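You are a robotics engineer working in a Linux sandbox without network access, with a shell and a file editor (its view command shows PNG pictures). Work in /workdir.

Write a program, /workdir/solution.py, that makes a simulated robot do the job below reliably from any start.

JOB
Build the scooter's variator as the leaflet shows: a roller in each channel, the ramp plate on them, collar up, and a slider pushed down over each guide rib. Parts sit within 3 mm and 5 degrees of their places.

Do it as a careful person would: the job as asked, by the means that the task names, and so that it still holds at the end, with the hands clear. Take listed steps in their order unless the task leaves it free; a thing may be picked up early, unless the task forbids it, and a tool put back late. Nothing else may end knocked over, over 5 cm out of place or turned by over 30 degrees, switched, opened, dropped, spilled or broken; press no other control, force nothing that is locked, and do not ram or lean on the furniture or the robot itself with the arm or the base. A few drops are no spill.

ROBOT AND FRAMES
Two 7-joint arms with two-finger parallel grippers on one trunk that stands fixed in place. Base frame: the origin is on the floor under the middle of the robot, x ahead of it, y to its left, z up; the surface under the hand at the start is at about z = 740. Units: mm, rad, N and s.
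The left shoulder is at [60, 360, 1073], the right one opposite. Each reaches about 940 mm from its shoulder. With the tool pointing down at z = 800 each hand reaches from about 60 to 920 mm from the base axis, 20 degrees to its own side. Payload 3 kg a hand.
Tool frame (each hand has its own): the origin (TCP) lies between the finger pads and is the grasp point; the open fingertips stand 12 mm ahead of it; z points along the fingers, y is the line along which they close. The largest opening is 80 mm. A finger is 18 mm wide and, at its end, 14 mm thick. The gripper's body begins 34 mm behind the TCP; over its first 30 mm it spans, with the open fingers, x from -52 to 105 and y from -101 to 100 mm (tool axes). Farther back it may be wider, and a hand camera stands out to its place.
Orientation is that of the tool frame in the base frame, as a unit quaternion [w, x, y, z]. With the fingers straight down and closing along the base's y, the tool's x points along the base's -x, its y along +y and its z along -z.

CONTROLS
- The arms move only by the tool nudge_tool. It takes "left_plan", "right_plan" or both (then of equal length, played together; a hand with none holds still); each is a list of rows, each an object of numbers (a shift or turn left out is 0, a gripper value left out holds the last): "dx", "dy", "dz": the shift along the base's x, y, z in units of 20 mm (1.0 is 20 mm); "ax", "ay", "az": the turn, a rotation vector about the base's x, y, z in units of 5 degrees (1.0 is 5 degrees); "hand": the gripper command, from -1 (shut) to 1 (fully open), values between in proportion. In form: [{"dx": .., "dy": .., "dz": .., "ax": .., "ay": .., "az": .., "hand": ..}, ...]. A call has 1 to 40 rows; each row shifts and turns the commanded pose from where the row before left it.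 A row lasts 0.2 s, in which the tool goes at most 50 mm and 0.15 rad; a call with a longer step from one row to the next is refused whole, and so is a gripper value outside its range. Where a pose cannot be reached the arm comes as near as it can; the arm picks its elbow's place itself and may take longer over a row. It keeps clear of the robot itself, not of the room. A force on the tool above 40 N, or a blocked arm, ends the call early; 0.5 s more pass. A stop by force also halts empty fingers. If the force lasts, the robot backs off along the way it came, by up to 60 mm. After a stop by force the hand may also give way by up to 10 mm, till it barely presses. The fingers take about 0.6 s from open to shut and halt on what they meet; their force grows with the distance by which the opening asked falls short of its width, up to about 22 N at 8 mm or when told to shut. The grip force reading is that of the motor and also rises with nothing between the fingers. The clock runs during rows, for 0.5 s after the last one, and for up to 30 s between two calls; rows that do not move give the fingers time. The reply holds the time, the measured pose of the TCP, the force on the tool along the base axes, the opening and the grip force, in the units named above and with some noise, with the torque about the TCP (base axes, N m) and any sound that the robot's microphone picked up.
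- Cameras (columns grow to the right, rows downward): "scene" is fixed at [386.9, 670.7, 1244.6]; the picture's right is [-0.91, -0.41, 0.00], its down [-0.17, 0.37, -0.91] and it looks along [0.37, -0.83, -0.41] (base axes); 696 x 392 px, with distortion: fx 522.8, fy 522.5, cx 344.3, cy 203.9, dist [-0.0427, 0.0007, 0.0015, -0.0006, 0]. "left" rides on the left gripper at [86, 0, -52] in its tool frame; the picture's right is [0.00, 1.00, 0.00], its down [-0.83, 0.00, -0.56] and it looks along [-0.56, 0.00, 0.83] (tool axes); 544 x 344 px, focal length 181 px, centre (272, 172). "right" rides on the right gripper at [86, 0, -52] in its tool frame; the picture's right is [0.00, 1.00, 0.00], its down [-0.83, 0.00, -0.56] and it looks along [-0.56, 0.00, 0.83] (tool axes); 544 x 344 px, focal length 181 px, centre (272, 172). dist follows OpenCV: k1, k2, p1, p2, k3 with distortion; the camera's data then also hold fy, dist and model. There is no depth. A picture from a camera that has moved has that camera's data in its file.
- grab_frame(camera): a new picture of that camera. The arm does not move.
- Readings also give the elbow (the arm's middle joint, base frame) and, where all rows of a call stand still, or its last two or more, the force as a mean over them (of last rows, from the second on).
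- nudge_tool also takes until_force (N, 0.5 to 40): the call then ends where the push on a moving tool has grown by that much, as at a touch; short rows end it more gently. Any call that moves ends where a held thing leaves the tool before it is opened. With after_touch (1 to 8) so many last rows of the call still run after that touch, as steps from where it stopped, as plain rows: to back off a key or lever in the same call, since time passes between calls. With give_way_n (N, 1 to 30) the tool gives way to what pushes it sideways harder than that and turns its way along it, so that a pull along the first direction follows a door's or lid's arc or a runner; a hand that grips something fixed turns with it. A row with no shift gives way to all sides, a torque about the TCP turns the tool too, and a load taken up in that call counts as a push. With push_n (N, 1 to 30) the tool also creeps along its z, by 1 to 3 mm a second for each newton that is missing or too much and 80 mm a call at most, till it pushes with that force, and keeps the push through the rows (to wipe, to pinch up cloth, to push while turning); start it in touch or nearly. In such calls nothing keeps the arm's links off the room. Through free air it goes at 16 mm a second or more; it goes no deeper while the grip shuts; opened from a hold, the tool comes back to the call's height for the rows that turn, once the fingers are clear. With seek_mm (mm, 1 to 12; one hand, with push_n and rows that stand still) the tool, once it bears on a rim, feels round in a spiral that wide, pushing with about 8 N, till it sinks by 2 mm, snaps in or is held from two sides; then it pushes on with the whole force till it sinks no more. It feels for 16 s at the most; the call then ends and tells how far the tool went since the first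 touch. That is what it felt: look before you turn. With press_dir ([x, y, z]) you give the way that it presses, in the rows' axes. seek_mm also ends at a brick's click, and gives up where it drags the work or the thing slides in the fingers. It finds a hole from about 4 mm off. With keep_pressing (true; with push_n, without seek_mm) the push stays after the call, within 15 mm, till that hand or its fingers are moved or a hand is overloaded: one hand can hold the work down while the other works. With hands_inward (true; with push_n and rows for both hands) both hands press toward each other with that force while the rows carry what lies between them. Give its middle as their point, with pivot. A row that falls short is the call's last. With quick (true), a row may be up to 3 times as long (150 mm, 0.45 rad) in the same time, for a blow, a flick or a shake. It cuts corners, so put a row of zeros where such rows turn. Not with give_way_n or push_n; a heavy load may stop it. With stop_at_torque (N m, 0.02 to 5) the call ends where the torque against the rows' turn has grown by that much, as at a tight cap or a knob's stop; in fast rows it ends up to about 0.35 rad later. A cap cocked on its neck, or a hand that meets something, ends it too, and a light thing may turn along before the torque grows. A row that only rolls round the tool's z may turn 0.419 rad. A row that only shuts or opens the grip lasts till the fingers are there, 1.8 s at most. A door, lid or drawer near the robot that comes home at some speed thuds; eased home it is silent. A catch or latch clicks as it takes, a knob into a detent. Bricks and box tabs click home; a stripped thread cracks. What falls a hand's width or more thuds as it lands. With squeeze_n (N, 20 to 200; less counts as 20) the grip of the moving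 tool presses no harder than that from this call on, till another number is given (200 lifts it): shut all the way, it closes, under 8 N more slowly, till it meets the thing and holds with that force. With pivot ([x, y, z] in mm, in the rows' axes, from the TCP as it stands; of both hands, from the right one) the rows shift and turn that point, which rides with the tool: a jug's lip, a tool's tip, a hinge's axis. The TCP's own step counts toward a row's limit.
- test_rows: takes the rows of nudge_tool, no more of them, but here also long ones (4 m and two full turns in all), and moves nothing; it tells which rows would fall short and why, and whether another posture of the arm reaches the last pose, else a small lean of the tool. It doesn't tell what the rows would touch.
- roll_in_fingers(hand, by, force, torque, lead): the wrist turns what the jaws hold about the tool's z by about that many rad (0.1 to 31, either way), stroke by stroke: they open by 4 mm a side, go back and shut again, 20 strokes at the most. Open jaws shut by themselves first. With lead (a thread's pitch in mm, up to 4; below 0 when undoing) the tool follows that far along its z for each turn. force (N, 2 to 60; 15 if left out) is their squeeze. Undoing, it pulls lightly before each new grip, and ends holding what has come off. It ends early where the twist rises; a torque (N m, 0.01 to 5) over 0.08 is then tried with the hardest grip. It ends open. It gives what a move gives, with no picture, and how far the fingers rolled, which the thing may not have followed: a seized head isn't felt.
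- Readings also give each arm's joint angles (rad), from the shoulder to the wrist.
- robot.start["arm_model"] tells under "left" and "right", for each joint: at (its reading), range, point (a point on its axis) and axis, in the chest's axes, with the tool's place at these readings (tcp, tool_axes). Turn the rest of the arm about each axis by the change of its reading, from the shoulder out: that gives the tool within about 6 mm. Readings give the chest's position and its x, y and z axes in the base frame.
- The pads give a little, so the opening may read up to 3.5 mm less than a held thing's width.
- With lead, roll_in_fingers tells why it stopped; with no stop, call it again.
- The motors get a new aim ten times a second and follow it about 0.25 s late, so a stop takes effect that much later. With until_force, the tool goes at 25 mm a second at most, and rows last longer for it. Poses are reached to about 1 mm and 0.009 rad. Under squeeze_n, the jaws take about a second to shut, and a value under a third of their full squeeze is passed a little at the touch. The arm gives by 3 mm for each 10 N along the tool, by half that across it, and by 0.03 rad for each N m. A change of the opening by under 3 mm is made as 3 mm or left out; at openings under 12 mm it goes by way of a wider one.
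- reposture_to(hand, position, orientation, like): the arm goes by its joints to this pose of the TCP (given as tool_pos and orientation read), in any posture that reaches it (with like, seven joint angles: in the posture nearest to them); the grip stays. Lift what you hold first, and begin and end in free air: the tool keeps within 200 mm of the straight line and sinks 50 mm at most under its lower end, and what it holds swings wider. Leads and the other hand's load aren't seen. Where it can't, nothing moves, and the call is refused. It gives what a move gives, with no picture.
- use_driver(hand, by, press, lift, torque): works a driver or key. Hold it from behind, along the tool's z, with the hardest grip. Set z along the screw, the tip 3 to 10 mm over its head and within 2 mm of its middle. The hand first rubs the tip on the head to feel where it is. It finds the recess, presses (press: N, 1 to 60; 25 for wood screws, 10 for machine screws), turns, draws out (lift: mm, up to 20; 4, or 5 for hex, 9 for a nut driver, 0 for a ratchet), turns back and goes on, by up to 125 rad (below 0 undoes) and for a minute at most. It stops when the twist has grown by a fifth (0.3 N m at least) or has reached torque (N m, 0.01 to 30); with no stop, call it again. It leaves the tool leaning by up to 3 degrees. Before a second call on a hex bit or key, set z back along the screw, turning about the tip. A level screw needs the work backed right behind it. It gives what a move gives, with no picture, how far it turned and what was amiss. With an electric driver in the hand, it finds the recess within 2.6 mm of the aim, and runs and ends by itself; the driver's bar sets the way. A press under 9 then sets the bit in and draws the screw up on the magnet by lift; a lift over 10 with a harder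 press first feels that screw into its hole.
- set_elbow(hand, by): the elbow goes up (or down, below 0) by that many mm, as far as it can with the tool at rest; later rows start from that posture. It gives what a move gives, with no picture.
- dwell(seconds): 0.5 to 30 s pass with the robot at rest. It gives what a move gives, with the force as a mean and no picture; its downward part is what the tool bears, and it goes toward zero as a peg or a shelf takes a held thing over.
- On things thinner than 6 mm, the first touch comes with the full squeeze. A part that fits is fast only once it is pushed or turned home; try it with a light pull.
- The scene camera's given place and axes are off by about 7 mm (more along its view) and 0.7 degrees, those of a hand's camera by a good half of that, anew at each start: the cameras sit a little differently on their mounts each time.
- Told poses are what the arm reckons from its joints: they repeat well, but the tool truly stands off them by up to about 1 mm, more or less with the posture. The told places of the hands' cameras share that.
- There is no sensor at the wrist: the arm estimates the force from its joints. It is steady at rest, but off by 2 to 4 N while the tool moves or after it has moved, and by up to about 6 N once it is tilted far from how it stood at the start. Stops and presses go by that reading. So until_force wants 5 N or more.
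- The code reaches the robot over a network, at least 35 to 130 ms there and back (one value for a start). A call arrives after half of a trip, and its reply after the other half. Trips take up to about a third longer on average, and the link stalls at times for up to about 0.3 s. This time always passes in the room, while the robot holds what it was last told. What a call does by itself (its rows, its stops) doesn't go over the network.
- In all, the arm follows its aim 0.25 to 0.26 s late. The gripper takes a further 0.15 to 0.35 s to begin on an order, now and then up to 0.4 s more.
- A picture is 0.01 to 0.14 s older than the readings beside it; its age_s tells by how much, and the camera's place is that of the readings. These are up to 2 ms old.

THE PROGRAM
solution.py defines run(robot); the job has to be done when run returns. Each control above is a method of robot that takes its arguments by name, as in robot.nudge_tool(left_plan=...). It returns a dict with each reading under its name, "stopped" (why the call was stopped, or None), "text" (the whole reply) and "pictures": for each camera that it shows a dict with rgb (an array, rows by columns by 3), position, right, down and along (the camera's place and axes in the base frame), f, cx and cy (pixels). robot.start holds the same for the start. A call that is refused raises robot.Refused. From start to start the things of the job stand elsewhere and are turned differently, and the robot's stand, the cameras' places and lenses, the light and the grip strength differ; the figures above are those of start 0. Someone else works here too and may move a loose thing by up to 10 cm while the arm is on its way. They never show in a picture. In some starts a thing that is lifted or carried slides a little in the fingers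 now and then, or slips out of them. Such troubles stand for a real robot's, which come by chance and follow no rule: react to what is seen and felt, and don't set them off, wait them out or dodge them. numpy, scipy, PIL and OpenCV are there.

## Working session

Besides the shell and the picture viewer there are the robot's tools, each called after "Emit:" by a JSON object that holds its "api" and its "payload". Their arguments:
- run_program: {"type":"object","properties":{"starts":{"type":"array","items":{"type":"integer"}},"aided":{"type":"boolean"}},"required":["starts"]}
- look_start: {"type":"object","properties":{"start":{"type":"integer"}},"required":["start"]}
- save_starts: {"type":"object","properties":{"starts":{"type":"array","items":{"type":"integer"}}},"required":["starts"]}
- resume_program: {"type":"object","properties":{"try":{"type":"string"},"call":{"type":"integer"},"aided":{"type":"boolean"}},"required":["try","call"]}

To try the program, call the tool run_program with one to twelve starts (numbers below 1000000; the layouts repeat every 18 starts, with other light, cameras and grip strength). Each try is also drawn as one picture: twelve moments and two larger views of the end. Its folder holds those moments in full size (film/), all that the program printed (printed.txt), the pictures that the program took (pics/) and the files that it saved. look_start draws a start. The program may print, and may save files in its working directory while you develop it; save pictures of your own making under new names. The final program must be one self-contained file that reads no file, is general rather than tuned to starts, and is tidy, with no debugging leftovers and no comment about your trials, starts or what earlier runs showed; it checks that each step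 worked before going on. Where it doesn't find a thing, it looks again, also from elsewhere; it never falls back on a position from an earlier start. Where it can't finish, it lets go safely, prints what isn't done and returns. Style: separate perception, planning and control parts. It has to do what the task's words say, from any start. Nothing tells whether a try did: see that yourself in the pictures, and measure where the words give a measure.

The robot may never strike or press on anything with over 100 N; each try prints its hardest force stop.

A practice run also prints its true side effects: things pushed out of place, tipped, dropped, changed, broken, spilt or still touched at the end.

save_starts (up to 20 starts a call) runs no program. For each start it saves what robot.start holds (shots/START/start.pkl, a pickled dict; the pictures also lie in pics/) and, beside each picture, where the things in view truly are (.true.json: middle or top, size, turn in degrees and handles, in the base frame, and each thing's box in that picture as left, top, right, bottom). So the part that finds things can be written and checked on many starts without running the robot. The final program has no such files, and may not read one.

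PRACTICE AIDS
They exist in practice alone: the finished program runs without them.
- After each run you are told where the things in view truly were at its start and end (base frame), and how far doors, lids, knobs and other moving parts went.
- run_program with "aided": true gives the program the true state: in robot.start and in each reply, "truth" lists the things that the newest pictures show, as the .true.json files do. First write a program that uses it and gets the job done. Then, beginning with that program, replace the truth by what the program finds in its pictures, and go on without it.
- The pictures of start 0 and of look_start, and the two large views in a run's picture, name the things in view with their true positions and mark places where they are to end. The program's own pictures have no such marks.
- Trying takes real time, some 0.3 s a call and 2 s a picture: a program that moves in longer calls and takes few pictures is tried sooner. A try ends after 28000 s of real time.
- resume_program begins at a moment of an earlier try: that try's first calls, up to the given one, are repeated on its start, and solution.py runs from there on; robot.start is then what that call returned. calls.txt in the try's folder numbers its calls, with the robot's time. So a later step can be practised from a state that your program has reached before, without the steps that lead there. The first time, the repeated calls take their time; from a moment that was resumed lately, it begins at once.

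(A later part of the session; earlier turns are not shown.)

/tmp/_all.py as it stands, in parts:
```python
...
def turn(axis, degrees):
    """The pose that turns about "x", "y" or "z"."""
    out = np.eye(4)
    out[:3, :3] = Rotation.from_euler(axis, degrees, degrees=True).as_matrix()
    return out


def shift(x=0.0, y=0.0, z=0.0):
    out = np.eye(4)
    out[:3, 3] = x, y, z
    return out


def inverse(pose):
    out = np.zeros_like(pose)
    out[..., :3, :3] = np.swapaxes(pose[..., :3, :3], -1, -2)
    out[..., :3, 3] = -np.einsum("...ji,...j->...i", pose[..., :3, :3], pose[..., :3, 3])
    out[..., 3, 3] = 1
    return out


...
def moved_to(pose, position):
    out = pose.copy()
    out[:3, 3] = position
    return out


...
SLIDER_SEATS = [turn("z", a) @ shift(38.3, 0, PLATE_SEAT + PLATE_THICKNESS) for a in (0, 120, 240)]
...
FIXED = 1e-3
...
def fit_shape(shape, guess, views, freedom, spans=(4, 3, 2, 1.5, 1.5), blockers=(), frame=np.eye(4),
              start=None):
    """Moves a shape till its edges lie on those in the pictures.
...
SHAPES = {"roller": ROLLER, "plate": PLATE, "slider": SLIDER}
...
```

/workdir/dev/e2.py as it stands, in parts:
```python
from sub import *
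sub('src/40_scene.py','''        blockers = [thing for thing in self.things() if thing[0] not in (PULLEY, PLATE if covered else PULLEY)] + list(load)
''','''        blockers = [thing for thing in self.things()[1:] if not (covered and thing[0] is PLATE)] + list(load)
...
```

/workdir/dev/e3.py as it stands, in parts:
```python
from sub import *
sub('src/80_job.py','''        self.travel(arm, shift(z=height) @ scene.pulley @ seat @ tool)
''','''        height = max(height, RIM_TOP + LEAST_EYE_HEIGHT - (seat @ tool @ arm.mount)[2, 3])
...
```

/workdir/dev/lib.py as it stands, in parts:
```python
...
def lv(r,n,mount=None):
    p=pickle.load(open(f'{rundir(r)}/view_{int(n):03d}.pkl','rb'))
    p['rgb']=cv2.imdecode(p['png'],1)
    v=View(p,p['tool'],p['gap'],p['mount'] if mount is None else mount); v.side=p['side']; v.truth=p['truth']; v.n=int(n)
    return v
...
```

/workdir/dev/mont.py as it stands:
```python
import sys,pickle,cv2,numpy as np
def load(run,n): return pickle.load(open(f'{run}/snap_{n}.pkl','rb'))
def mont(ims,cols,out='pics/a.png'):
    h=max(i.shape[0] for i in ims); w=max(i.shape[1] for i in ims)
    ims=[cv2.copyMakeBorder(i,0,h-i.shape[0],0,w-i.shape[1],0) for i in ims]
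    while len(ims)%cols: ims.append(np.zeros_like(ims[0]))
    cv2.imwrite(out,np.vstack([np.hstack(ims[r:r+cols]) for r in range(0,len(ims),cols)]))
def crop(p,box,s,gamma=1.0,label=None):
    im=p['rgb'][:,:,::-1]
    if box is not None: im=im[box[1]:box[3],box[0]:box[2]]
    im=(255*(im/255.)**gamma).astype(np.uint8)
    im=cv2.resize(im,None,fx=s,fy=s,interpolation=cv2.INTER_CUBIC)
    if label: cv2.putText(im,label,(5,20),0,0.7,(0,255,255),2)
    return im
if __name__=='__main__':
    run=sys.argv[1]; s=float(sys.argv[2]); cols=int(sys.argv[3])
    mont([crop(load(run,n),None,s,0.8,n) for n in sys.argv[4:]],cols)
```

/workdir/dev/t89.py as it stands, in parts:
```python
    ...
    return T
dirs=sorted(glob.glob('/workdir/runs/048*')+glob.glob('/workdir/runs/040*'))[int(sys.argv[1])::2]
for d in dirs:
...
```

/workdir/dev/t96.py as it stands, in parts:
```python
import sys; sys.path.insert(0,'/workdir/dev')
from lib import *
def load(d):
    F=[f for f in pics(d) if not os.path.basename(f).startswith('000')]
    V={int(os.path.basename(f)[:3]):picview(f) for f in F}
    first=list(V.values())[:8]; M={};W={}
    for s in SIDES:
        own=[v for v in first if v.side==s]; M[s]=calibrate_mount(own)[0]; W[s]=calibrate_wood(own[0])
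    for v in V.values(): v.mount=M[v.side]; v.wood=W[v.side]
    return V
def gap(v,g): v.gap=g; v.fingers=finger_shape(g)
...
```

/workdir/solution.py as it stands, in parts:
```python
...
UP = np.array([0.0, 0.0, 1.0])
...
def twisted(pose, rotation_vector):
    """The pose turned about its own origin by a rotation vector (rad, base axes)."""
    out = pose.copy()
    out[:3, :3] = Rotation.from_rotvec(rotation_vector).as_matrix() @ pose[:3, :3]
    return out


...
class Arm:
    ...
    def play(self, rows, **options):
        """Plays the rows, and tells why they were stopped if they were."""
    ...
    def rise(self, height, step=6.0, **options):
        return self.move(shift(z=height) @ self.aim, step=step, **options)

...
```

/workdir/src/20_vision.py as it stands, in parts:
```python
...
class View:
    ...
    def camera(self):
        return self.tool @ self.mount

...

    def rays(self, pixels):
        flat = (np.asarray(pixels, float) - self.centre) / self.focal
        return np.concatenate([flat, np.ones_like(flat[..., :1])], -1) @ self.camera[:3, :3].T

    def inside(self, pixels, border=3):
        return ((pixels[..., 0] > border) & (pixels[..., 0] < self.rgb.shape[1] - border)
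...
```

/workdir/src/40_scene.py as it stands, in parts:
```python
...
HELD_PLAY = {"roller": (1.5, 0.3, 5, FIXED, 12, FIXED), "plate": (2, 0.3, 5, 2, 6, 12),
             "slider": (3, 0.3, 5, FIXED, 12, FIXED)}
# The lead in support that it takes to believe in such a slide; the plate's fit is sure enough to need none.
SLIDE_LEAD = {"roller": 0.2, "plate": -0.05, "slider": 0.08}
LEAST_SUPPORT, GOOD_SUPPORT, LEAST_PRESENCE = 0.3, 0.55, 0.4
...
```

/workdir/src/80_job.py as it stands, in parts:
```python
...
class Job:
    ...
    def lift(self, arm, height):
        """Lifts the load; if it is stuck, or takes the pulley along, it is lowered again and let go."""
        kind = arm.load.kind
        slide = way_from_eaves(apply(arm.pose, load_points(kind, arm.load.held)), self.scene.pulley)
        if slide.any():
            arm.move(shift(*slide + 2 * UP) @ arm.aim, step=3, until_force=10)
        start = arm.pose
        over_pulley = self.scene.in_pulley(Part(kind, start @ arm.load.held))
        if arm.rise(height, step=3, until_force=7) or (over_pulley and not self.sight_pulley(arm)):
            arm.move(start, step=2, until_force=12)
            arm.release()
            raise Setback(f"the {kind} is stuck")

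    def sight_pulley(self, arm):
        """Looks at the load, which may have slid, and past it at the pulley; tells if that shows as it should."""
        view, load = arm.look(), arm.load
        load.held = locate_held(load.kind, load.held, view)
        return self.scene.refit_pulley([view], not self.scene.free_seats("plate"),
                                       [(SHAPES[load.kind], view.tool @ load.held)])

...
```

```bash
cd /workdir && ls -d runs/* | tail -80 | tr '\n' ' '; echo; for r in 04 05; do ls runs/${r}*/held_*.pkl 2>/dev/null | cut -d/ -f2 | cut -d_ -f1 | sort | uniq -c; done; cat dev/lib.py | head -60
```

```text
runs/039_start128 runs/039_start129 runs/039_start130 runs/039_start131 runs/039_start132 runs/039_start135 runs/039_start136 runs/039_start137 runs/039_start142 runs/040_start200 runs/040_start201 runs/040_start202 runs/040_start203 runs/040_start204 runs/040_start205 runs/040_start206 runs/040_start207 runs/040_start208 runs/040_start209 runs/040_start210 runs/040_start211 runs/041_start212 runs/041_start213 runs/041_start214 runs/041_start215 runs/041_start216 runs/041_start217 runs/041_start218 runs/041_start219 runs/041_start220 runs/041_start221 runs/041_start222 runs/041_start223 runs/048_start1019 runs/048_start1032 runs/048_start1038 runs/048_start1056 runs/048_start1062 runs/048_start1067 runs/048_start1077 runs/048_start1086 runs/048_start1096 runs/048_start1104 runs/048_start1109 runs/048_start214 runs/049_start300 runs/049_start301 runs/049_start302 runs/049_start303 runs/049_start304 runs/049_start305 runs/049_start306 runs/049_start307 runs/049_start308 runs/049_start309 runs/049_start310 runs/049_start311 runs/050_start305 runs/050_start308 runs/050_start310 runs/051_start303 runs/051_start305 runs/051_start308 runs/051_start310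 runs/052_start303 runs/052_start305 runs/052_start308 runs/052_start310 runs/053_start312 runs/053_start313 runs/053_start314 runs/053_start315 runs/053_start316 runs/053_start317 runs/053_start318 runs/053_start319 runs/053_start320 runs/053_start321 runs/053_start322 runs/053_start323 
    120 048
     28 050
     29 051
     45 052
import os; os.environ["OMP_NUM_THREADS"]=os.environ["OPENBLAS_NUM_THREADS"]="1"
import glob,pickle,os,sys,json
_src=''.join(open(f).read() for f in sorted(glob.glob('/workdir/src/[0-8]*.py')))
open('/tmp/_all.py','w').write(_src)
exec(compile(_src,'/tmp/_all.py','exec'))
from mont import mont
def oldview(run,n,mount=None):
    p=pickle.load(open(f'/workdir/runs/{run}/snap_{n}.pkl','rb'))
    C=np.eye(4); C[:3,:3]=Rotation.from_matrix(np.stack([p['right'],p['down'],p['along']],1)).as_matrix()
    T=moved_to(C@inverse(NOMINAL_MOUNT),p['pose'][0])
    return View(p,T,p['gap'],NOMINAL_MOUNT if mount is None else mount)
def show(view,things=(),box=None,s=3,gamma=.7,pad=15,label=None,blockers=(),size=None):
    pts=[seen_edges(view,sh,po,blockers if sh is not view.fingers else None)[1] for sh,po in things]
    al=np.vstack(pts) if pts else np.zeros((0,2))
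    if box is None: box=np.r_[np.maximum(al.min(0)-pad,0),al.max(0)+pad].astype(int) if len(al) else [0,0,544,344]
    box=np.array(box)
    im=view.rgb[box[1]:box[3],box[0]:box[2],::-1]
    if size: s=size/max(im.shape[:2])
    im=cv2.resize((255*(im/255.)**gamma).astype(np.uint8),None,fx=s,fy=s,interpolation=cv2.INTER_CUBIC)
    for a in al: cv2.circle(im,tuple(((a-box[:2])*s).astype(int)),1,(0,0,255),-1)
    if label: cv2.putText(im,str(label),(3,14),0,0.5,(0,255,255),1)
    return im
def ortho(view,c,half,s,gamma=0.7,U=(0,-1,0),V=(-1,0,0),grid=5):
    n=int(2*half*s); g=(np.arange(n)+.5)/s-half
    X=np.array(c,float)+g[None,:,None]*np.array(U)+g[:,None,None]*np.array(V)
    im=sample(view.rgb[:,:,::-1].copy(),view.project(X),cv2.INTER_CUBIC)
    im=(255*(im/255.)**gamma).astype(np.uint8)
    for a in np.arange(-(half//grid)*grid,half+1,grid):
        for b in np.arange(-(half//grid)*grid,half+1,grid):
            cv2.circle(im,(int((a+half)*s),int((b+half)*s)),1,(0,0,255),-1)
    return im
def desc(T):
    return np.round(T[:3,3],2).tolist(),np.round(Rotation.from_matrix(T[:3,:3]).as_euler('ZYX',degrees=True),1).tolist()
def rundir(r):
    a=str(r).split('_')
    return glob.glob(f'/workdir/runs/{int(a[0]):03d}_start'+(a[1] if len(a)>1 else '*'))[0]
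def lv(r,n,mount=None):
    p=pickle.load(open(f'{rundir(r)}/view_{int(n):03d}.pkl','rb'))
    p['rgb']=cv2.imdecode(p['png'],1)
    v=View(p,p['tool'],p['gap'],p['mount'] if mount is None else mount); v.side=p['side']; v.truth=p['truth']; v.n=int(n)
    return v
def ids(r): return sorted(int(f[-7:-4]) if f[-8]=='_' else int(f[-8:-4]) for f in glob.glob(f'{rundir(r)}/view_*.pkl'))
def survey_dir(s): return f"{10 if s in (5,8) else 11 if s<10 else 12}_{s}"
def load_survey(s):
    r=survey_dir(s); truth,mounts=pickle.load(open(rundir(r)+'/state.pkl','rb'))
    V=[lv(r,n) for n in ids(r)]
    for v in V: v.mount=mounts[v.side]
    yp=max(t['centre'][1] for t in truth if 'roller' in t['name'])-205
    return V[:8],V[8:],truth,yp
def state(r,n):
    """the scene of a run at a plan"""
    I=ids(r); V=[lv(r,i) for i in I[:8]]; M={}
    for i in I[8:]:
        v=lv(r,i); M.setdefault(v.side,v.mount)
        if len(M)==2: break
    for v in V: v.mount=M.get(v.side,v.mount)
    sc=Scene(V); st=pickle.load(open(f'{rundir(r)}/state_{n:03d}.pkl','rb'))
    sc.pulley=st['pulley']; sc.seated=st['seated']; sc.loose=[Part(*p) for p in st['loose']]
    sc.stands=[(CRADLE,p) if isinstance(s,str) else block(s,p) for s,p in st['stands']]
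    return sc
```

```bash
cd /workdir && cat > dev/t100.py <<'E'
import sys; sys.path.insert(0,'/workdir/dev')
from t96 import *
def new(held,view,kind='slider'):
    shape, expected = SHAPES[kind], view.tool @ held
    firm0 = fit_shape(shape, expected, [view], np.ones(6), frame=view.tool)
    res=[]
    for drop in (-1.5,0,1.5,3,4.5,6):
        fits=[fit_shape(shape, expected, [view], (3,0.3,5,FIXED,2,FIXED), (3,2,1.5,1.5), frame=view.tool, start=shift(z=-drop)@shift(*(x*view.tool[:3,0]))@expected) for x in (-1.5,0,1.5)]
        f=max(fits,key=lambda f:f.support)
        H=inverse(view.tool)@f.pose
        res.append('%.2f(%.1f,%.1f)'%(f.support,*(H-held)[[0,2],3]))
    return '%.2f | '%firm0.support+' '.join(res)
for d in sorted(glob.glob('runs/048*')+glob.glob('runs/05[012]*')):
    r=os.path.basename(d).replace('_start','_')
    for f in sorted(glob.glob(d+'/held_*.pkl')):
        h=pickle.load(open(f,'rb'))
        if h['kind']!='slider': continue
        n=int(f.split('_')[-1][:-4]); view=lv(r,n)
        print(r,n,new(h['held'],view),flush=True)
V=load('runs/053_start313')
for n in (380,387):
    v=V[n]; gap(v,15.8); T=V[380].tool
    seat=shift(769,-50,754.3)@turn('z',60)@SLIDER_SEATS[0]
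    held=inverse(T)@moved_to(seat,[seat[0,3],seat[1,3],T[2,3]-13])
    print(313,n,new(held,v))
V=load('runs/053_start322')
for n in (374,391,516,593):
    v=V[n]; gap(v,15.8)
    held=inverse(v.tool)@shift(*(v.tool[:3,3]-[0,0,13.3]))@turn('z',{374:180,391:180,516:180,593:60}[n])
    print(322,n,new(held,v))
E
timeout 560 python -u dev/t100.py 2>&1 | cut -c1-150
```

```text
048_1019 274 0.39 | 0.39(-0.6,-0.6) 0.39(-0.7,-0.5) 0.39(-0.5,-0.7) 0.28(-1.3,3.9) 0.28(-1.3,3.9) 0.28(-1.3,3.9)
048_1019 300 0.53 | 0.53(-0.1,0.2) 0.53(0.0,0.1) 0.52(-0.0,0.2) 0.52(-0.1,0.2) 0.17(3.0,2.6) 0.17(2.9,2.6)
048_1019 456 0.61 | 0.60(-0.6,0.2) 0.61(-0.7,0.2) 0.61(-0.7,0.2) 0.61(-0.7,0.2) 0.15(-0.2,2.8) 0.10(1.3,4.9)
048_1032 283 0.75 | 0.75(-0.3,-0.2) 0.75(-0.3,-0.2) 0.75(-0.3,-0.2) 0.75(-0.3,-0.2) 0.57(0.3,1.1) 0.55(-0.2,1.5)
048_1032 309 0.68 | 0.71(-0.4,0.3) 0.71(-0.5,0.3) 0.70(-0.4,0.3) 0.70(-0.4,0.3) 0.29(0.4,3.2) 0.22(-1.6,8.1)
048_1032 336 0.68 | 0.68(-0.2,-0.5) 0.68(-0.2,-0.5) 0.68(-0.1,-0.6) 0.55(-4.1,6.7) 0.54(-3.6,6.3) 0.51(-1.3,4.7)
048_1038 274 0.67 | 0.69(-0.1,-0.8) 0.69(-0.1,-0.8) 0.59(-0.3,0.6) 0.64(-1.6,4.6) 0.64(-1.5,4.5) 0.60(-1.8,4.8)
048_1038 298 0.72 | 0.70(0.4,-1.3) 0.70(0.4,-1.3) 0.59(-3.9,2.8) 0.50(2.2,1.2) 0.50(3.0,0.7) 0.42(2.1,1.7)
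048_1038 345 0.70 | 0.71(1.1,-1.8) 0.70(1.1,-1.8) 0.70(1.1,-1.8) 0.25(0.6,1.7) 0.19(1.5,4.4) 0.19(1.5,4.4)
048_1056 281 0.55 | 0.55(0.5,-0.9) 0.55(0.4,-0.9) 0.55(0.4,-0.9) 0.42(2.0,1.8) 0.42(2.0,1.8) 0.39(0.4,3.3)
048_1056 301 0.54 | 0.54(1.5,-1.9) 0.54(1.5,-1.9) 0.54(1.5,-1.9) 0.36(0.2,2.6) 0.35(-0.1,3.3) 0.34(-0.1,3.3)
048_1056 348 0.67 | 0.67(0.0,-0.8) 0.67(0.0,-0.8) 0.67(0.0,-0.8) 0.15(-0.2,6.0) 0.16(-0.2,6.0) 0.16(-0.2,6.0)
048_1062 269 0.64 | 0.64(-0.6,0.2) 0.64(-0.6,0.2) 0.64(-0.6,0.2) 0.64(-0.6,0.2) 0.57(-4.0,3.8) 0.51(-1.5,7.0)
048_1062 295 0.40 | 0.41(0.7,-1.7) 0.41(0.8,-1.7) 0.41(0.8,-1.7) 0.26(-0.0,3.1) 0.26(-0.0,3.1) 0.26(-0.0,3.1)
048_1062 346 0.75 | 0.77(0.3,-0.4) 0.77(0.3,-0.4) 0.77(0.3,-0.4) 0.77(0.3,-0.4) 0.21(1.3,3.0) 0.19(-0.9,7.3)
048_1067 250 0.76 | 0.76(0.1,-0.8) 0.76(0.1,-0.8) 0.76(0.1,-0.8) 0.30(3.3,1.3) 0.30(3.2,1.5) 0.30(3.2,1.5)
048_1067 275 0.46 | 0.46(0.2,-1.0) 0.46(0.2,-1.0) 0.43(0.6,-1.1) 0.35(0.8,2.9) 0.35(1.1,2.7) 0.35(-1.1,5.2)
048_1067 345 0.64 | 0.62(0.7,-1.0) 0.64(0.5,-0.7) 0.64(0.5,-0.7) 0.65(0.5,-0.7) 0.18(-0.3,6.6) 0.18(-0.4,6.7)
048_1077 304 0.75 | 0.77(0.2,-0.9) 0.77(0.2,-0.9) 0.77(0.2,-0.9) 0.67(-1.0,1.3) 0.66(-1.0,1.3) 0.42(-2.0,7.4)
048_1077 330 0.66 | 0.66(0.2,-0.7) 0.66(0.2,-0.7) 0.66(0.2,-0.7) 0.45(-0.6,1.3) 0.20(-0.6,4.4) 0.14(1.3,7.3)
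048_1077 351 0.82 | 0.82(0.1,0.2) 0.82(0.1,0.2) 0.82(0.1,0.2) 0.78(0.7,-0.2) 0.40(2.5,2.8) 0.39(2.5,2.8)
048_1086 271 0.77 | 0.75(-0.0,-0.5) 0.75(0.0,-0.6) 0.75(-0.0,-0.5) 0.57(0.3,1.4) 0.57(0.3,1.3) 0.57(0.3,1.3)
048_1086 297 0.83 | 0.83(0.5,-0.8) 0.83(0.5,-0.8) 0.84(0.6,-0.8) 0.37(-1.5,4.0) 0.33(1.5,2.6) 0.25(3.0,5.4)
048_1086 319 0.66 | 0.66(0.1,-1.0) 0.66(0.0,-1.0) 0.61(-3.7,3.0) 0.52(1.3,-0.3) 0.47(-2.3,5.1) 0.47(-2.1,5.0)
048_1096 347 0.17 | 0.17(0.9,-1.6) 0.17(1.6,-2.0) 0.17(1.8,-2.1) 0.10(1.0,4.2) 0.10(1.3,3.9) 0.10(1.1,4.1)
048_1096 382 0.78 | 0.78(-0.9,0.2) 0.78(-0.9,0.2) 0.73(-0.3,-0.1) 0.65(-5.7,4.5) 0.31(4.5,0.5) 0.24(1.2,3.7)
048_1096 492 0.63 | 0.62(-0.3,-0.1) 0.62(-0.3,-0.1) 0.62(-0.3,-0.1) 0.50(-5.4,4.6) 0.19(0.5,3.4) 0.17(-1.0,7.2)
048_1104 303 0.73 | 0.72(-0.4,-0.4) 0.72(-0.4,-0.4) 0.72(-0.4,-0.4) 0.50(1.2,0.9) 0.40(1.5,3.4) 0.37(5.5,0.6)
048_1104 334 0.77 | 0.77(0.2,-1.0) 0.77(0.3,-1.0) 0.77(0.3,-1.0) 0.31(-0.1,2.4) 0.28(3.5,0.3) 0.17(-2.3,8.0)
048_1104 361 0.63 | 0.63(-0.6,-0.4) 0.63(-0.6,-0.4) 0.63(-0.5,-0.4) 0.51(-2.8,5.4) 0.51(-1.7,4.7) 0.51(-1.7,4.7)
048_1109 279 0.43 | 0.43(0.3,-0.6) 0.44(0.4,-0.6) 0.43(0.3,-0.6) 0.32(-2.5,5.3) 0.31(-2.5,5.3) 0.31(-2.4,5.2)
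048_1109 305 0.71 | 0.71(0.5,-0.9) 0.71(0.5,-0.9) 0.71(0.5,-0.9) 0.28(4.8,0.4) 0.29(4.8,0.4) 0.28(4.8,0.4)
048_1109 418 0.60 | 0.60(0.1,-0.3) 0.60(-0.0,-0.2) 0.60(-0.0,-0.2) 0.20(-0.1,2.5) 0.15(1.3,5.0) 0.16(-0.9,7.1)
048_214 288 0.71 | 0.71(0.3,-0.6) 0.71(0.3,-0.6) 0.71(0.3,-0.6) 0.29(4.2,0.9) 0.29(4.1,1.0) 0.29(4.3,0.9)
048_214 357 0.46 | 0.47(0.1,-0.6) 0.46(0.1,-0.5) 0.46(0.7,-0.9) 0.34(-2.1,4.7) 0.32(-1.0,4.1) 0.29(0.3,4.0)
048_214 454 0.66 | 0.71(0.3,-1.6) 0.67(0.4,-1.6) 0.67(0.4,-1.5) 0.25(-0.4,2.0) 0.19(1.4,4.0) 0.19(1.4,4.0)
050_305 276 0.74 | 0.75(1.3,-1.6) 0.75(1.3,-1.6) 0.75(1.3,-1.6) 0.75(1.3,-1.6) 0.32(4.8,0.3) 0.32(4.8,0.3)
050_305 358 0.46 | 0.46(0.6,-0.9) 0.46(0.7,-0.9) 0.46(0.7,-0.9) 0.34(0.4,3.6) 0.35(0.3,3.7) 0.35(0.2,3.8)
050_305 404 0.71 | 0.72(-0.1,0.1) 0.72(-0.1,0.1) 0.72(-0.0,0.0) 0.72(0.0,0.0) 0.19(0.2,6.3) 0.19(0.1,6.4)
050_310 254 0.74 | 0.74(-0.4,-0.2) 0.74(-0.4,-0.2) 0.74(-0.4,-0.2) 0.35(4.6,0.7) 0.35(4.6,0.7) 0.34(4.5,0.8)
050_310 289 0.43 | 0.43(0.8,-0.9) 0.44(0.8,-0.9) 0.44(0.8,-0.9) 0.36(-3.1,2.9) 0.31(-0.2,3.7) 0.31(-0.3,3.8)
050_310 350 0.67 | 0.68(0.9,-0.5) 0.70(0.8,-0.4) 0.70(0.8,-0.4) 0.70(0.8,-0.4) 0.20(1.6,5.5) 0.19(1.5,5.5)
052_303 426 0.80 | 0.80(-0.4,0.2) 0.80(-0.4,0.2) 0.80(-0.4,0.2) 0.59(-2.6,4.3) 0.44(0.9,4.7) 0.44(0.7,4.8)
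052_303 452 0.84 | 0.84(0.5,-0.5) 0.84(0.5,-0.5) 0.84(0.5,-0.5) 0.68(0.4,-0.4) 0.34(5.9,-0.1) 0.34(5.8,-0.1)
052_303 473 0.74 | 0.75(0.2,-1.2) 0.75(0.2,-1.2) 0.75(0.2,-1.2) 0.34(-3.2,5.2) 0.31(4.2,0.1) 0.24(0.9,3.1)
052_305 370 0.39 | 0.39(-0.4,-0.4) 0.39(-0.4,-0.4) 0.39(-0.4,-0.4) 0.27(-0.4,3.8) 0.27(0.2,3.4) 0.27(-0.6,4.0)
052_305 400 0.67 | 0.67(0.4,-1.4) 0.67(0.3,-1.3) 0.67(0.3,-1.3) 0.25(0.5,3.5) 0.25(0.5,3.6) 0.25(0.5,3.5)
052_305 475 0.64 | 0.65(0.6,-0.5) 0.65(0.6,-0.5) 0.65(0.6,-0.5) 0.31(-1.1,3.7) 0.30(-1.0,3.6) 0.25(0.4,6.4)
052_308 476 0.77 | 0.77(-0.3,-0.1) 0.77(-0.3,-0.1) 0.77(-0.3,-0.1) 0.50(0.2,-0.4) 0.40(2.2,2.4) 0.39(2.2,2.4)
052_308 499 0.49 | 0.48(1.4,-1.3) 0.49(1.4,-1.3) 0.48(1.4,-1.3) 0.35(-1.3,4.0) 0.35(-1.0,3.9) 0.34(-1.1,4.0)
052_308 592 0.68 | 0.69(-0.8,0.4) 0.69(-0.8,0.4) 0.69(-0.8,0.4) 0.23(-1.1,3.0) 0.19(-0.1,3.3) 0.17(-0.9,7.1)
052_310 423 0.69 | 0.69(0.7,-1.5) 0.69(0.7,-1.5) 0.69(0.7,-1.5) 0.28(7.4,-1.8) 0.28(7.5,-1.8) 0.20(2.9,5.0)
052_310 477 0.45 | 0.46(-0.5,-0.5) 0.46(-0.5,-0.5) 0.45(-0.5,-0.5) 0.33(-2.0,4.7) 0.33(-2.1,4.8) 0.33(-2.0,4.7)
052_310 575 0.70 | 0.70(0.5,-0.7) 0.70(0.5,-0.6) 0.68(0.3,-0.4) 0.30(0.3,2.5) 0.23(0.9,5.5) 0.23(0.9,5.5)
313 380 0.48 | 0.19(1.7,-1.3) 0.48(2.3,1.1) 0.48(2.4,0.9) 0.48(2.1,1.2) 0.47(2.1,1.3) 0.23(2.1,4.3)
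313 387 0.16 | 0.19(1.5,-2.1) 0.51(3.0,0.4) 0.51(3.0,0.5) 0.51(2.9,0.5) 0.39(1.5,1.9) 0.35(-1.7,5.2)
322 374 0.20 | 0.66(0.4,-3.1) 0.66(0.5,-3.1) 0.22(4.8,-1.8) 0.22(4.9,-1.8) 0.22(4.8,-1.8) 0.13(0.7,5.1)
322 391 0.22 | 0.70(0.1,-2.9) 0.69(0.1,-2.9) 0.26(5.0,-2.1) 0.26(4.9,-2.0) 0.23(5.9,-2.7) 0.23(-1.9,6.8)
322 516 0.72 | 0.72(0.2,-1.3) 0.72(0.1,-1.3) 0.72(0.1,-1.3) 0.28(3.8,0.5) 0.28(3.5,0.7) 0.28(3.7,0.5)
322 593 0.53 | 0.54(0.8,-2.0) 0.54(0.8,-2.0) 0.45(-0.3,2.8) 0.45(-0.3,2.8) 0.45(-0.3,2.8) 0.41(-1.6,4.1)
```

```bash
cd /workdir && python - <<'E'
import re
def sub(f,a,b):
    s=open(f).read(); assert s.count(a)==1,(f,a,s.count(a)); open(f,'w').write(s.replace(a,b))
sub('src/40_scene.py','"slider": (3, 0.3, 5, FIXED, 12, FIXED)}','"slider": (3, 0.3, 5, FIXED, 2, FIXED)}')
sub('src/40_scene.py','"slider": 0.08}','"slider": 0.12}')
sub('src/40_scene.py','''    shape, expected = SHAPES[kind], view.tool @ held
    firm = fit_shape(shape, expected, [view], np.ones(6), frame=view.tool)
    starts = [shift(z=-drop) @ twisted(expected, np.radians(angle) * axis)
              for drop in (0, 2, 4, 6) for angle in range(-20, 21, 4) for axis in (UP, view.tool[:3, 1])]
    slid = max((fit_shape(shape, expected, [view], HELD_PLAY[kind], (3, 2, 1.5, 1.5), frame=view.tool, start=start)
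''','''    shape, play, expected = SHAPES[kind], HELD_PLAY[kind], view.tool @ held
    firm = fit_shape(shape, expected, [view], np.ones(6), frame=view.tool)
    angles = [angle for angle in range(-20, 21, 4) if abs(angle) < 2 * max(play[3:])]
    starts = [shift(z=-drop) @ twisted(expected, np.radians(angle) * axis)
              for drop in (0, 2, 4, 6) for angle in angles for axis in (UP, view.tool[:3, 1])]
    slid = max((fit_shape(shape, expected, [view], play, (3, 2, 1.5, 1.5), frame=view.tool, start=start)
''')
sub('src/80_job.py','''        if arm.rise(height, step=3, until_force=7) or (over_pulley and not self.sight_pulley(arm)):
''','''        held_up = arm.rise(height, step=3, until_force=7 if over_pulley else 10)
        if held_up or (over_pulley and not self.sight_pulley(arm)):
''')
sub('src/20_vision.py','''    def rays(self, pixels):
        flat = (np.asarray(pixels, float) - self.centre) / self.focal
        return np.concatenate([flat, np.ones_like(flat[..., :1])], -1) @ self.camera[:3, :3].T

''','')
E
./build.sh final && python - <<'E'
import ast,re,collections
s=open('/workdir/solution.py').read(); t=ast.parse(s)
names=set()
for n in ast.walk(t):
    if isinstance(n,(ast.FunctionDef,ast.ClassDef)): names.add(n.name)
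for n in t.body:
    if isinstance(n,ast.Assign):
        for x in ast.walk(n.targets[0]):
            if isinstance(x,ast.Name): names.add(x.id)
print([n for n in names if len(re.findall(r'\b'+n+r'\b',s))<2])
print(max(map(len,s.splitlines())), len(s.splitlines()))
print(re.findall(r'open\(|pickle|truth|aided|print\(.*',s))
E
diff solution.py dev/final_053.py | head -60; cat dev/ends.py | head -30
```

```text
2134 solution.py
['run']
120 2134
['print(f"Setback: {setback}.")', 'print(f"Not done; these are not in their places: {undone}." if undone else "The variator is built.")']
372a373,376
>     def rays(self, pixels):
>         flat = (np.asarray(pixels, float) - self.centre) / self.focal
>         return np.concatenate([flat, np.ones_like(flat[..., :1])], -1) @ self.camera[:3, :3].T
> 
700c704
<              "slider": (3, 0.3, 5, FIXED, 2, FIXED)}
---
>              "slider": (3, 0.3, 5, FIXED, 12, FIXED)}
702c706
< SLIDE_LEAD = {"roller": 0.2, "plate": -0.05, "slider": 0.12}
---
> SLIDE_LEAD = {"roller": 0.2, "plate": -0.05, "slider": 0.08}
849c853
<     shape, play, expected = SHAPES[kind], HELD_PLAY[kind], view.tool @ held
---
>     shape, expected = SHAPES[kind], view.tool @ held
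851d854
<     angles = [angle for angle in range(-20, 21, 4) if abs(angle) < 2 * max(play[3:])]
853,854c856,857
<               for drop in (0, 2, 4, 6) for angle in angles for axis in (UP, view.tool[:3, 1])]
<     slid = max((fit_shape(shape, expected, [view], play, (3, 2, 1.5, 1.5), frame=view.tool, start=start)
---
>               for drop in (0, 2, 4, 6) for angle in range(-20, 21, 4) for axis in (UP, view.tool[:3, 1])]
>     slid = max((fit_shape(shape, expected, [view], HELD_PLAY[kind], (3, 2, 1.5, 1.5), frame=view.tool, start=start)
1973,1974c1976
<         held_up = arm.rise(height, step=3, until_force=7 if over_pulley else 10)
<         if held_up or (over_pulley and not self.sight_pulley(arm)):
---
>         if arm.rise(height, step=3, until_force=7) or (over_pulley and not self.sight_pulley(arm)):
import sys,glob,os,json,cv2,numpy as np,re
# last hand picture of each try, cropped about the middle, enlarged
tiles=[]
for d in sorted(glob.glob(f'/workdir/runs/{sys.argv[1]}*')):
    fs=sorted(glob.glob(d+'/pics/*.png'),key=lambda f:int(os.path.basename(f).split('_')[0]))
    f=fs[-int(sys.argv[2]) if len(sys.argv)>2 else -1]
    im=cv2.imread(f); 
    hsv=cv2.cvtColor(im,cv2.COLOR_BGR2HSV)
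    cx,cy=285,105
    c=im[cy-105:cy+105,cx-125:cx+125]
    c=cv2.resize(c,None,fx=1.6,fy=1.6,interpolation=cv2.INTER_CUBIC)
    cv2.putText(c,d.split('start')[1],(4,18),0,0.6,(255,255,255),2)
    tiles.append(c)
while len(tiles)%4: tiles.append(np.zeros_like(tiles[0]))
cv2.imwrite('/workdir/dev/ends.png',np.vstack([np.hstack(tiles[i:i+4]) for i in range(0,len(tiles),4)]))
```

```bash
cd /workdir && sed -n 260,444p src/40_scene.py; grep -n "#" solution.py | grep -v "^[0-9]*:# ---" | cut -c1-170
```

```text
                    for place, _ in overview.peaks(votes * self.open_places, 80, 0.25)[:3]]
            self.adopt("plate", [(fit.support, fit.pose) for fit in fits if fit.support > LEAST_SUPPORT], known)
        off_axis = np.linalg.norm(overview.places - self.pulley[:2, 3], axis=-1)
        beside = self.open_places * (off_axis > PEDESTAL_RADIUS + 3)
        for kind, (judge, height, size, least) in LOOKS.items():
            if not self.missing(kind):
                continue
            screens = self.assembly() + [(SHAPES[part.kind], part.pose) for part in self.loose]
            votes = np.maximum(overview.vote(judge, level + height, screens) * on_board(self.board, overview.places, 6),
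                               overview.vote(judge, level + height - BOARD_THICKNESS, screens + [(BOARD, self.board)]))
            fits = [(vote, locate(kind, place, views, self.board, screens))
                    for place, vote in overview.peaks(votes * beside, size, least)[:self.missing(kind) + 3]]
            self.adopt(kind, [(vote * fit.support, fit.pose) for vote, fit in fits], known)
        self.loose += [Part(part.kind, part.pose) for part in known
                       if self.is_vacant(part.pose) and (part.kind != "plate" or self.missing("plate"))]

    def adopt(self, kind, sightings, known):
        """Takes the likeliest of these (likelihood, pose) pairs for the parts that are missing."""
        def trust(sighting):
            return sighting[0] * 0.3 ** sum(apart(place, sighting[1][:3, 3]) < 12 for place in self.vain_places)

        for likelihood, pose in sorted(sightings, key=trust, reverse=True):
            if self.missing(kind) and self.is_vacant(pose):
                same = [part for part in known if part.kind == kind and apart(part.pose[:3, 3], pose[:3, 3]) < 4]
                self.loose.append(same[0] if same else Part(kind, pose))
                if likelihood > LEAST_SUPPORT:
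                    self.note_stand(self.loose[-1])

    def find_fallen(self, kind, views):
        """Finds parts that lie in the pulley but not in a seat: rollers before the plate is in, sliders after."""
        if (kind == "slider") != (("plate", 0) in self.seated):
            return
        judge, size = is_green_or_gold if kind == "roller" else is_dark, LOOKS[kind][2]
        overview = Overview(views, self.board, self.pulley[:2, 3], (50 + size,) * 2)
        votes = overview.vote(judge, self.pulley[2, 3] + SEATS[kind][0][2, 3] + 8,
                              [thing for thing in self.assembly() if thing[0] is SHAPES[kind]])
        votes *= np.linalg.norm(overview.places - self.pulley[:2, 3], axis=-1) < RIM_INSIDE - 2
        fits = []
        for place, _ in overview.peaks(votes, size, 0.55)[:self.missing(kind) + 3]:
            unseated = [shift(z=z) @ self.pulley @ SEATS[kind][number] for number in self.free_seats(kind)
                        for z in range(3, 16, 2) if apart((self.pulley @ SEATS[kind][number])[:3, 3], place) < 12]
            fits.append(locate_fallen(kind, place, views, self.terrain(), self.things(), unseated))
        for fit in sorted(fits, key=lambda fit: -fit.merit):
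            borne_out = (fit.support > 1.4 * LEAST_SUPPORT if kind == "roller" else fit.support > LEAST_SUPPORT
                         and self.presence(kind, fit.pose, views, self.things()) > LEAST_PRESENCE)
            if borne_out and self.missing(kind) and all(
                    np.linalg.norm((fit.pose - pose)[:3, 3]) > 10 for _, pose in self.things()):
                self.loose.append(Part(kind, fit.pose, views[0].side))

    def shown_closely(self, part, views):
        around = part.middle + ring_points(10, 0, 8)
        return all(np.linalg.norm(view.eye - part.pose[:3, 3]) < 135
                   and not view.hidden(around, self.things(part)).any() for view in views)

    def refine(self, part, views):
        """Fits a part anew in close views, and tells whether it is still there."""
        unsure = [other for other in self.loose if other is part or not other.seen_by]
        kind, others = part.kind, self.things(*unsure)
        if kind == "plate":
            fit = locate_plate(part.pose[:3, 3], views, self.board, others, [part.pose])
        else:
            fit = locate(kind, part.pose[:3, 3], views, self.board, others)
            if fit.support < GOOD_SUPPORT:
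                tilted = locate_fallen(kind, fit.pose[:3, 3], views, self.terrain(*unsure), others)
                fit = tilted if tilted.support > fit.support + 0.12 else fit
        there = self.is_vacant(fit.pose, part) and self.bears_out(kind, fit, views, others)
        if there:
            part.pose, part.seen_by = fit.pose, views[0].side
            self.note_stand(part)
        return there

    def bears_out(self, kind, fit, views, others):
        """Whether close views show a part where this fit puts it.

        The board's edge can mimic a part's edges and a shadow its contrast, so it takes two signs.
        """
        if kind == "roller":
            marks = fit.pose[:3, 3] + box_corners(*[(-5, -2.5, 0, 2.5, 5)] * 3)
            return fit.support > GOOD_SUPPORT or self.colour_share(is_green, marks, views, []) > 0.15
        shape, judge = SHAPES[kind], is_slate if kind == "slider" else is_brass
        return sum([fit.support > LEAST_SUPPORT, all(stands_out(view, shape, fit.pose) for view in views),
                    self.colour_share(judge, apply(fit.pose, 0.7 * shape.points), views, others) > 0.07]) >= 2

    def forget(self, part):
        """Drops a part that is not where it seemed to be; sightings near that place count for less from now on."""
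        self.loose.remove(part)
        self.vain_places.append(part.pose[:3, 3])

    def confirm(self, part, views):
        """Fits a part anew in the last views before it is taken, and tells whether it can still be there."""
        shape, others = SHAPES[part.kind], self.things(part)
        views = [view for view in views if seen_edges(view, shape, part.pose, others)[3].sum()
                 > 0.6 * seen_edges(view, shape, part.pose)[3].sum()]
        if not views:
            return True
        fit = fit_shape(shape, part.pose, views, (3, 3, 2 if len(views) > 1 else 0.3, FIXED, FIXED, 4),
                        (5, 4, 3, 2, 1.5, 1.5), others)
        if fit.support > LEAST_SUPPORT:
            part.pose = fit.pose
        return fit.support > LEAST_SUPPORT or stands_out(views[0], shape, part.pose)

    def refit_pulley(self, views, covered, load=()):
        """Fits the pulley anew, since it can turn on its post, and tells whether that worked."""
        last = moved_to(self.pulley, np.append(self.pulley[:2, 3], self.board[2, 3]))
        blockers = [thing for thing in self.things()[1:] if not (covered and thing[0] is PLATE)] + list(load)

        def best_fit(starts, rise, spans):
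            return max((fit_shape(COVERED_PULLEY if covered else PULLEY, last, views, (3, 3, rise, FIXED, FIXED, 15),
                                  spans, blockers, start=start) for start in starts), key=lambda fit: fit.support)

        fit = best_fit([shift(x, y) @ last for x, y in itertools.product(range(-4, 5, 2), repeat=2)], FIXED, (4, 3, 2))
        fit = best_fit([fit.pose @ turn("z", angle) for angle in range(-30, 31, 3)], 0.7, (3, 2, 1.5))
        fit = best_fit([fit.pose], 0.7, (2, 1.5, 1.5))
        if fit.support > LEAST_SUPPORT:
            self.pulley = fit.pose
        return fit.support > LEAST_SUPPORT

    def colour_share(self, judge, marks, views, blockers):
        """How much of a colour the views show at these points."""
        votes = [judge(sample(tones(view, self.board), view.project(marks)[None]))[0, ~view.hidden(marks, blockers)]
                 for view in views]
        return np.concatenate(votes).sum() / max(sum(map(len, votes)), len(marks) / 2)

    def presence(self, kind, pose, views, others):
        """How well the colours bear out a part at this pose in the pulley, from 0 to 1.

        An empty notch is as dark as a slider, so a slider is told by the plate that it hides.
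        """
        if kind != "slider":
            judge, marks = (is_green, ROLLER_MARKS) if kind == "roller" else (is_brass, PLATE_MARKS)
            return self.colour_share(judge, apply(pose, marks), views, others)
        face, back = apply(self.pulley @ SEATS["plate"][0], FACE_MARKS), inverse(pose)
        hidden = [face[SLIDER.blocks(apply(back, face), apply(back, view.eye), skin=1.0)] for view in views]
        return max((self.colour_share(is_dark, marks, [view], others)
                    for marks, view in zip(hidden, views) if len(marks) > 6), default=0.0)

    def fit_in_seat(self, kind, number, views):
        """The fit of a part in this seat, and its presence there."""
        seat = self.pulley @ SEATS[kind][number]
        others = [(PULLEY, self.pulley)] + [(SHAPES[key[0]], self.pulley @ pose) for key, pose in self.seated.items()
                                            if key != (kind, number)]
        return (fit_shape(SHAPES[kind], seat, views, SEAT_PLAY[kind], blockers=others, frame=seat),
                self.presence(kind, seat, views, others))

    def plate_twist(self, views):
        """How far the plate in the pulley lies turned against the ribs."""
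        def yaw(shape, pose, other):
            fits = [fit_shape(shape, pose, views, (FIXED,) * 5 + (10,), (2, 1.5, 1.5), [other],
                              start=pose @ turn("z", angle)) for angle in range(-6, 7, 2)]
            return yaw_of(max(fits, key=lambda fit: fit.support).pose)

        pulley, plate = (PULLEY, self.pulley), (PLATE, self.pulley @ SEATS["plate"][0])
        return abs(wrapped(yaw(*plate, pulley) - yaw(*pulley, plate)))

    def check_seat(self, kind, number, views):
        """Notes and tells whether a part sits well in this seat."""
        fit, presence = self.fit_in_seat(kind, number, views)
        seat = self.pulley @ SEATS[kind][number]
        flaws = (np.linalg.norm((fit.pose - seat)[:3, 3]), np.degrees(np.linalg.norm(rotation_between(seat, fit.pose))),
                 1 - fit.support)
        if (presence > LEAST_PRESENCE and np.less(flaws, SEAT_LIMITS[kind]).all()
                and (kind != "plate" or self.plate_twist(views) < MOST_TWIST)):
            self.seated[kind, number] = SEATS[kind][number]
        else:
            self.seated.pop((kind, number), None)
        return (kind, number) in self.seated

    def proves_seated(self, part, views):
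        """Whether a plate that was taken for loose sits well in the pulley after all."""
        return (part.kind == "plate" and self.in_pulley(part) and self.refit_pulley(views, covered=True)
                and self.check_seat("plate", 0, views))

    def check_seats(self, views):
        """Checks the seats that matter: a slider holds the plate in place, and the plate hides the rollers under it."""
        lid = self.pulley @ SEATS["plate"][0]
        covered = self.presence("plate", lid, views, [(PULLEY, self.pulley)]) > LEAST_PRESENCE
        if self.refit_pulley(views, covered) and not covered and self.free_seats("plate"):
            self.pulley = matched_to_ribs(self.pulley, views, self.things()[1:])
        if any(kind == "slider" for kind, _ in self.seated) or self.check_seat("plate", 0, views):
            for number in range(len(SLIDER_SEATS)):
                self.check_seat("slider", number, views)
            return
        for number, seat in enumerate(ROLLER_SEATS):
            marks = apply(self.pulley @ seat, ROLLER_MARKS)
            if self.colour_share(is_brass, marks, views, [(PULLEY, self.pulley)]) < 0.2:
89:# Shapes
183:# The pulley's origin is on its axis, level with the board; its ribs are at 0, 120 and 240 degrees.
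187:EAVES_HEIGHT, EAVES_SLOPE = 32.8, 0.25      # the pulley's underside is a cone, which overhangs its pedestal
334:# The ways a part can rest on a level surface: its turn, and the height of its origin.
341:# Perception: cameras and the fitting of shapes to pictures
345:NOMINAL_WOOD = np.array([0.19, -0.36, 0.0])     # the board's tone in a camera without a colour cast
447:    support: float      # the share of the visible edges that the pictures bear out
448:    length: float       # the length of those edges in pixels
538:# Perception: finding things by colour in several pictures at once
542:BENCH_TONE = np.array([-0.36, 0.13])     # less the board's
678:# Perception: the work place and the parts in it
686:# How a small part shows from afar: its colour, the height and size of the patch, and the vote that it gets at least.
688:# Points on top of a seated roller and plate, and points all over the plate's face.
694:# How far from its seat, in mm and degrees, a seated part may seem to be, and what share of its edges may be missing.
696:MOST_TWIST = 2.8        # with the plate turned farther against the ribs, a slider's foot misses the notch
698:# How far a part can slide and turn between the fingers, along and about the tool's axes.
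701:# The lead in support that it takes to believe in such a slide; the plate's fit is sure enough to need none.
864:    seen_by: str = None     # the hand that has seen it from close by where it now lies
1123:# Planning: reach and clearance
1370:# Planning: grasps, and the routes that take a part to its seat
1399:        self.likenesses = np.array(likenesses)      # the turns that leave the part looking the same
1420:# Where the fingers may leave a part, in the frame of its seat, and at what cost: a roller falls the last bit.
1426:# A tight hold is set by roll, lean, tilt, an offset along the pads, the bite, and how far the hand stands aside.
1464:    turn: np.ndarray        # the likeness of the part, where it lies, that the grasp refers to
1465:    grasp: np.ndarray       # the tool in the frame of that likeness
1466:    target: np.ndarray      # the pose of that likeness when it is let go
1467:    seat: int               # the number of the seat, or None for a stop on the way
1469:    aside: float = 0.0      # how far the open hand stands off the part, along the closing line
1470:    way_out: tuple = (0.0, 0.0, 0.0)    # the level move from the picking pose to where the hand can rise
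1689:# Control
1700:    held: np.ndarray        # its pose in the tool frame
1701:    home: np.ndarray        # a pose in which it can be set down
1817:# The job
1824:LEAST_EYE_HEIGHT = 45.0     # over the rim: from lower down, the camera sees too little of the pulley
1834:    # Getting about
1862:    # Taking stock
1937:    # Handling
2090:    # The whole
```

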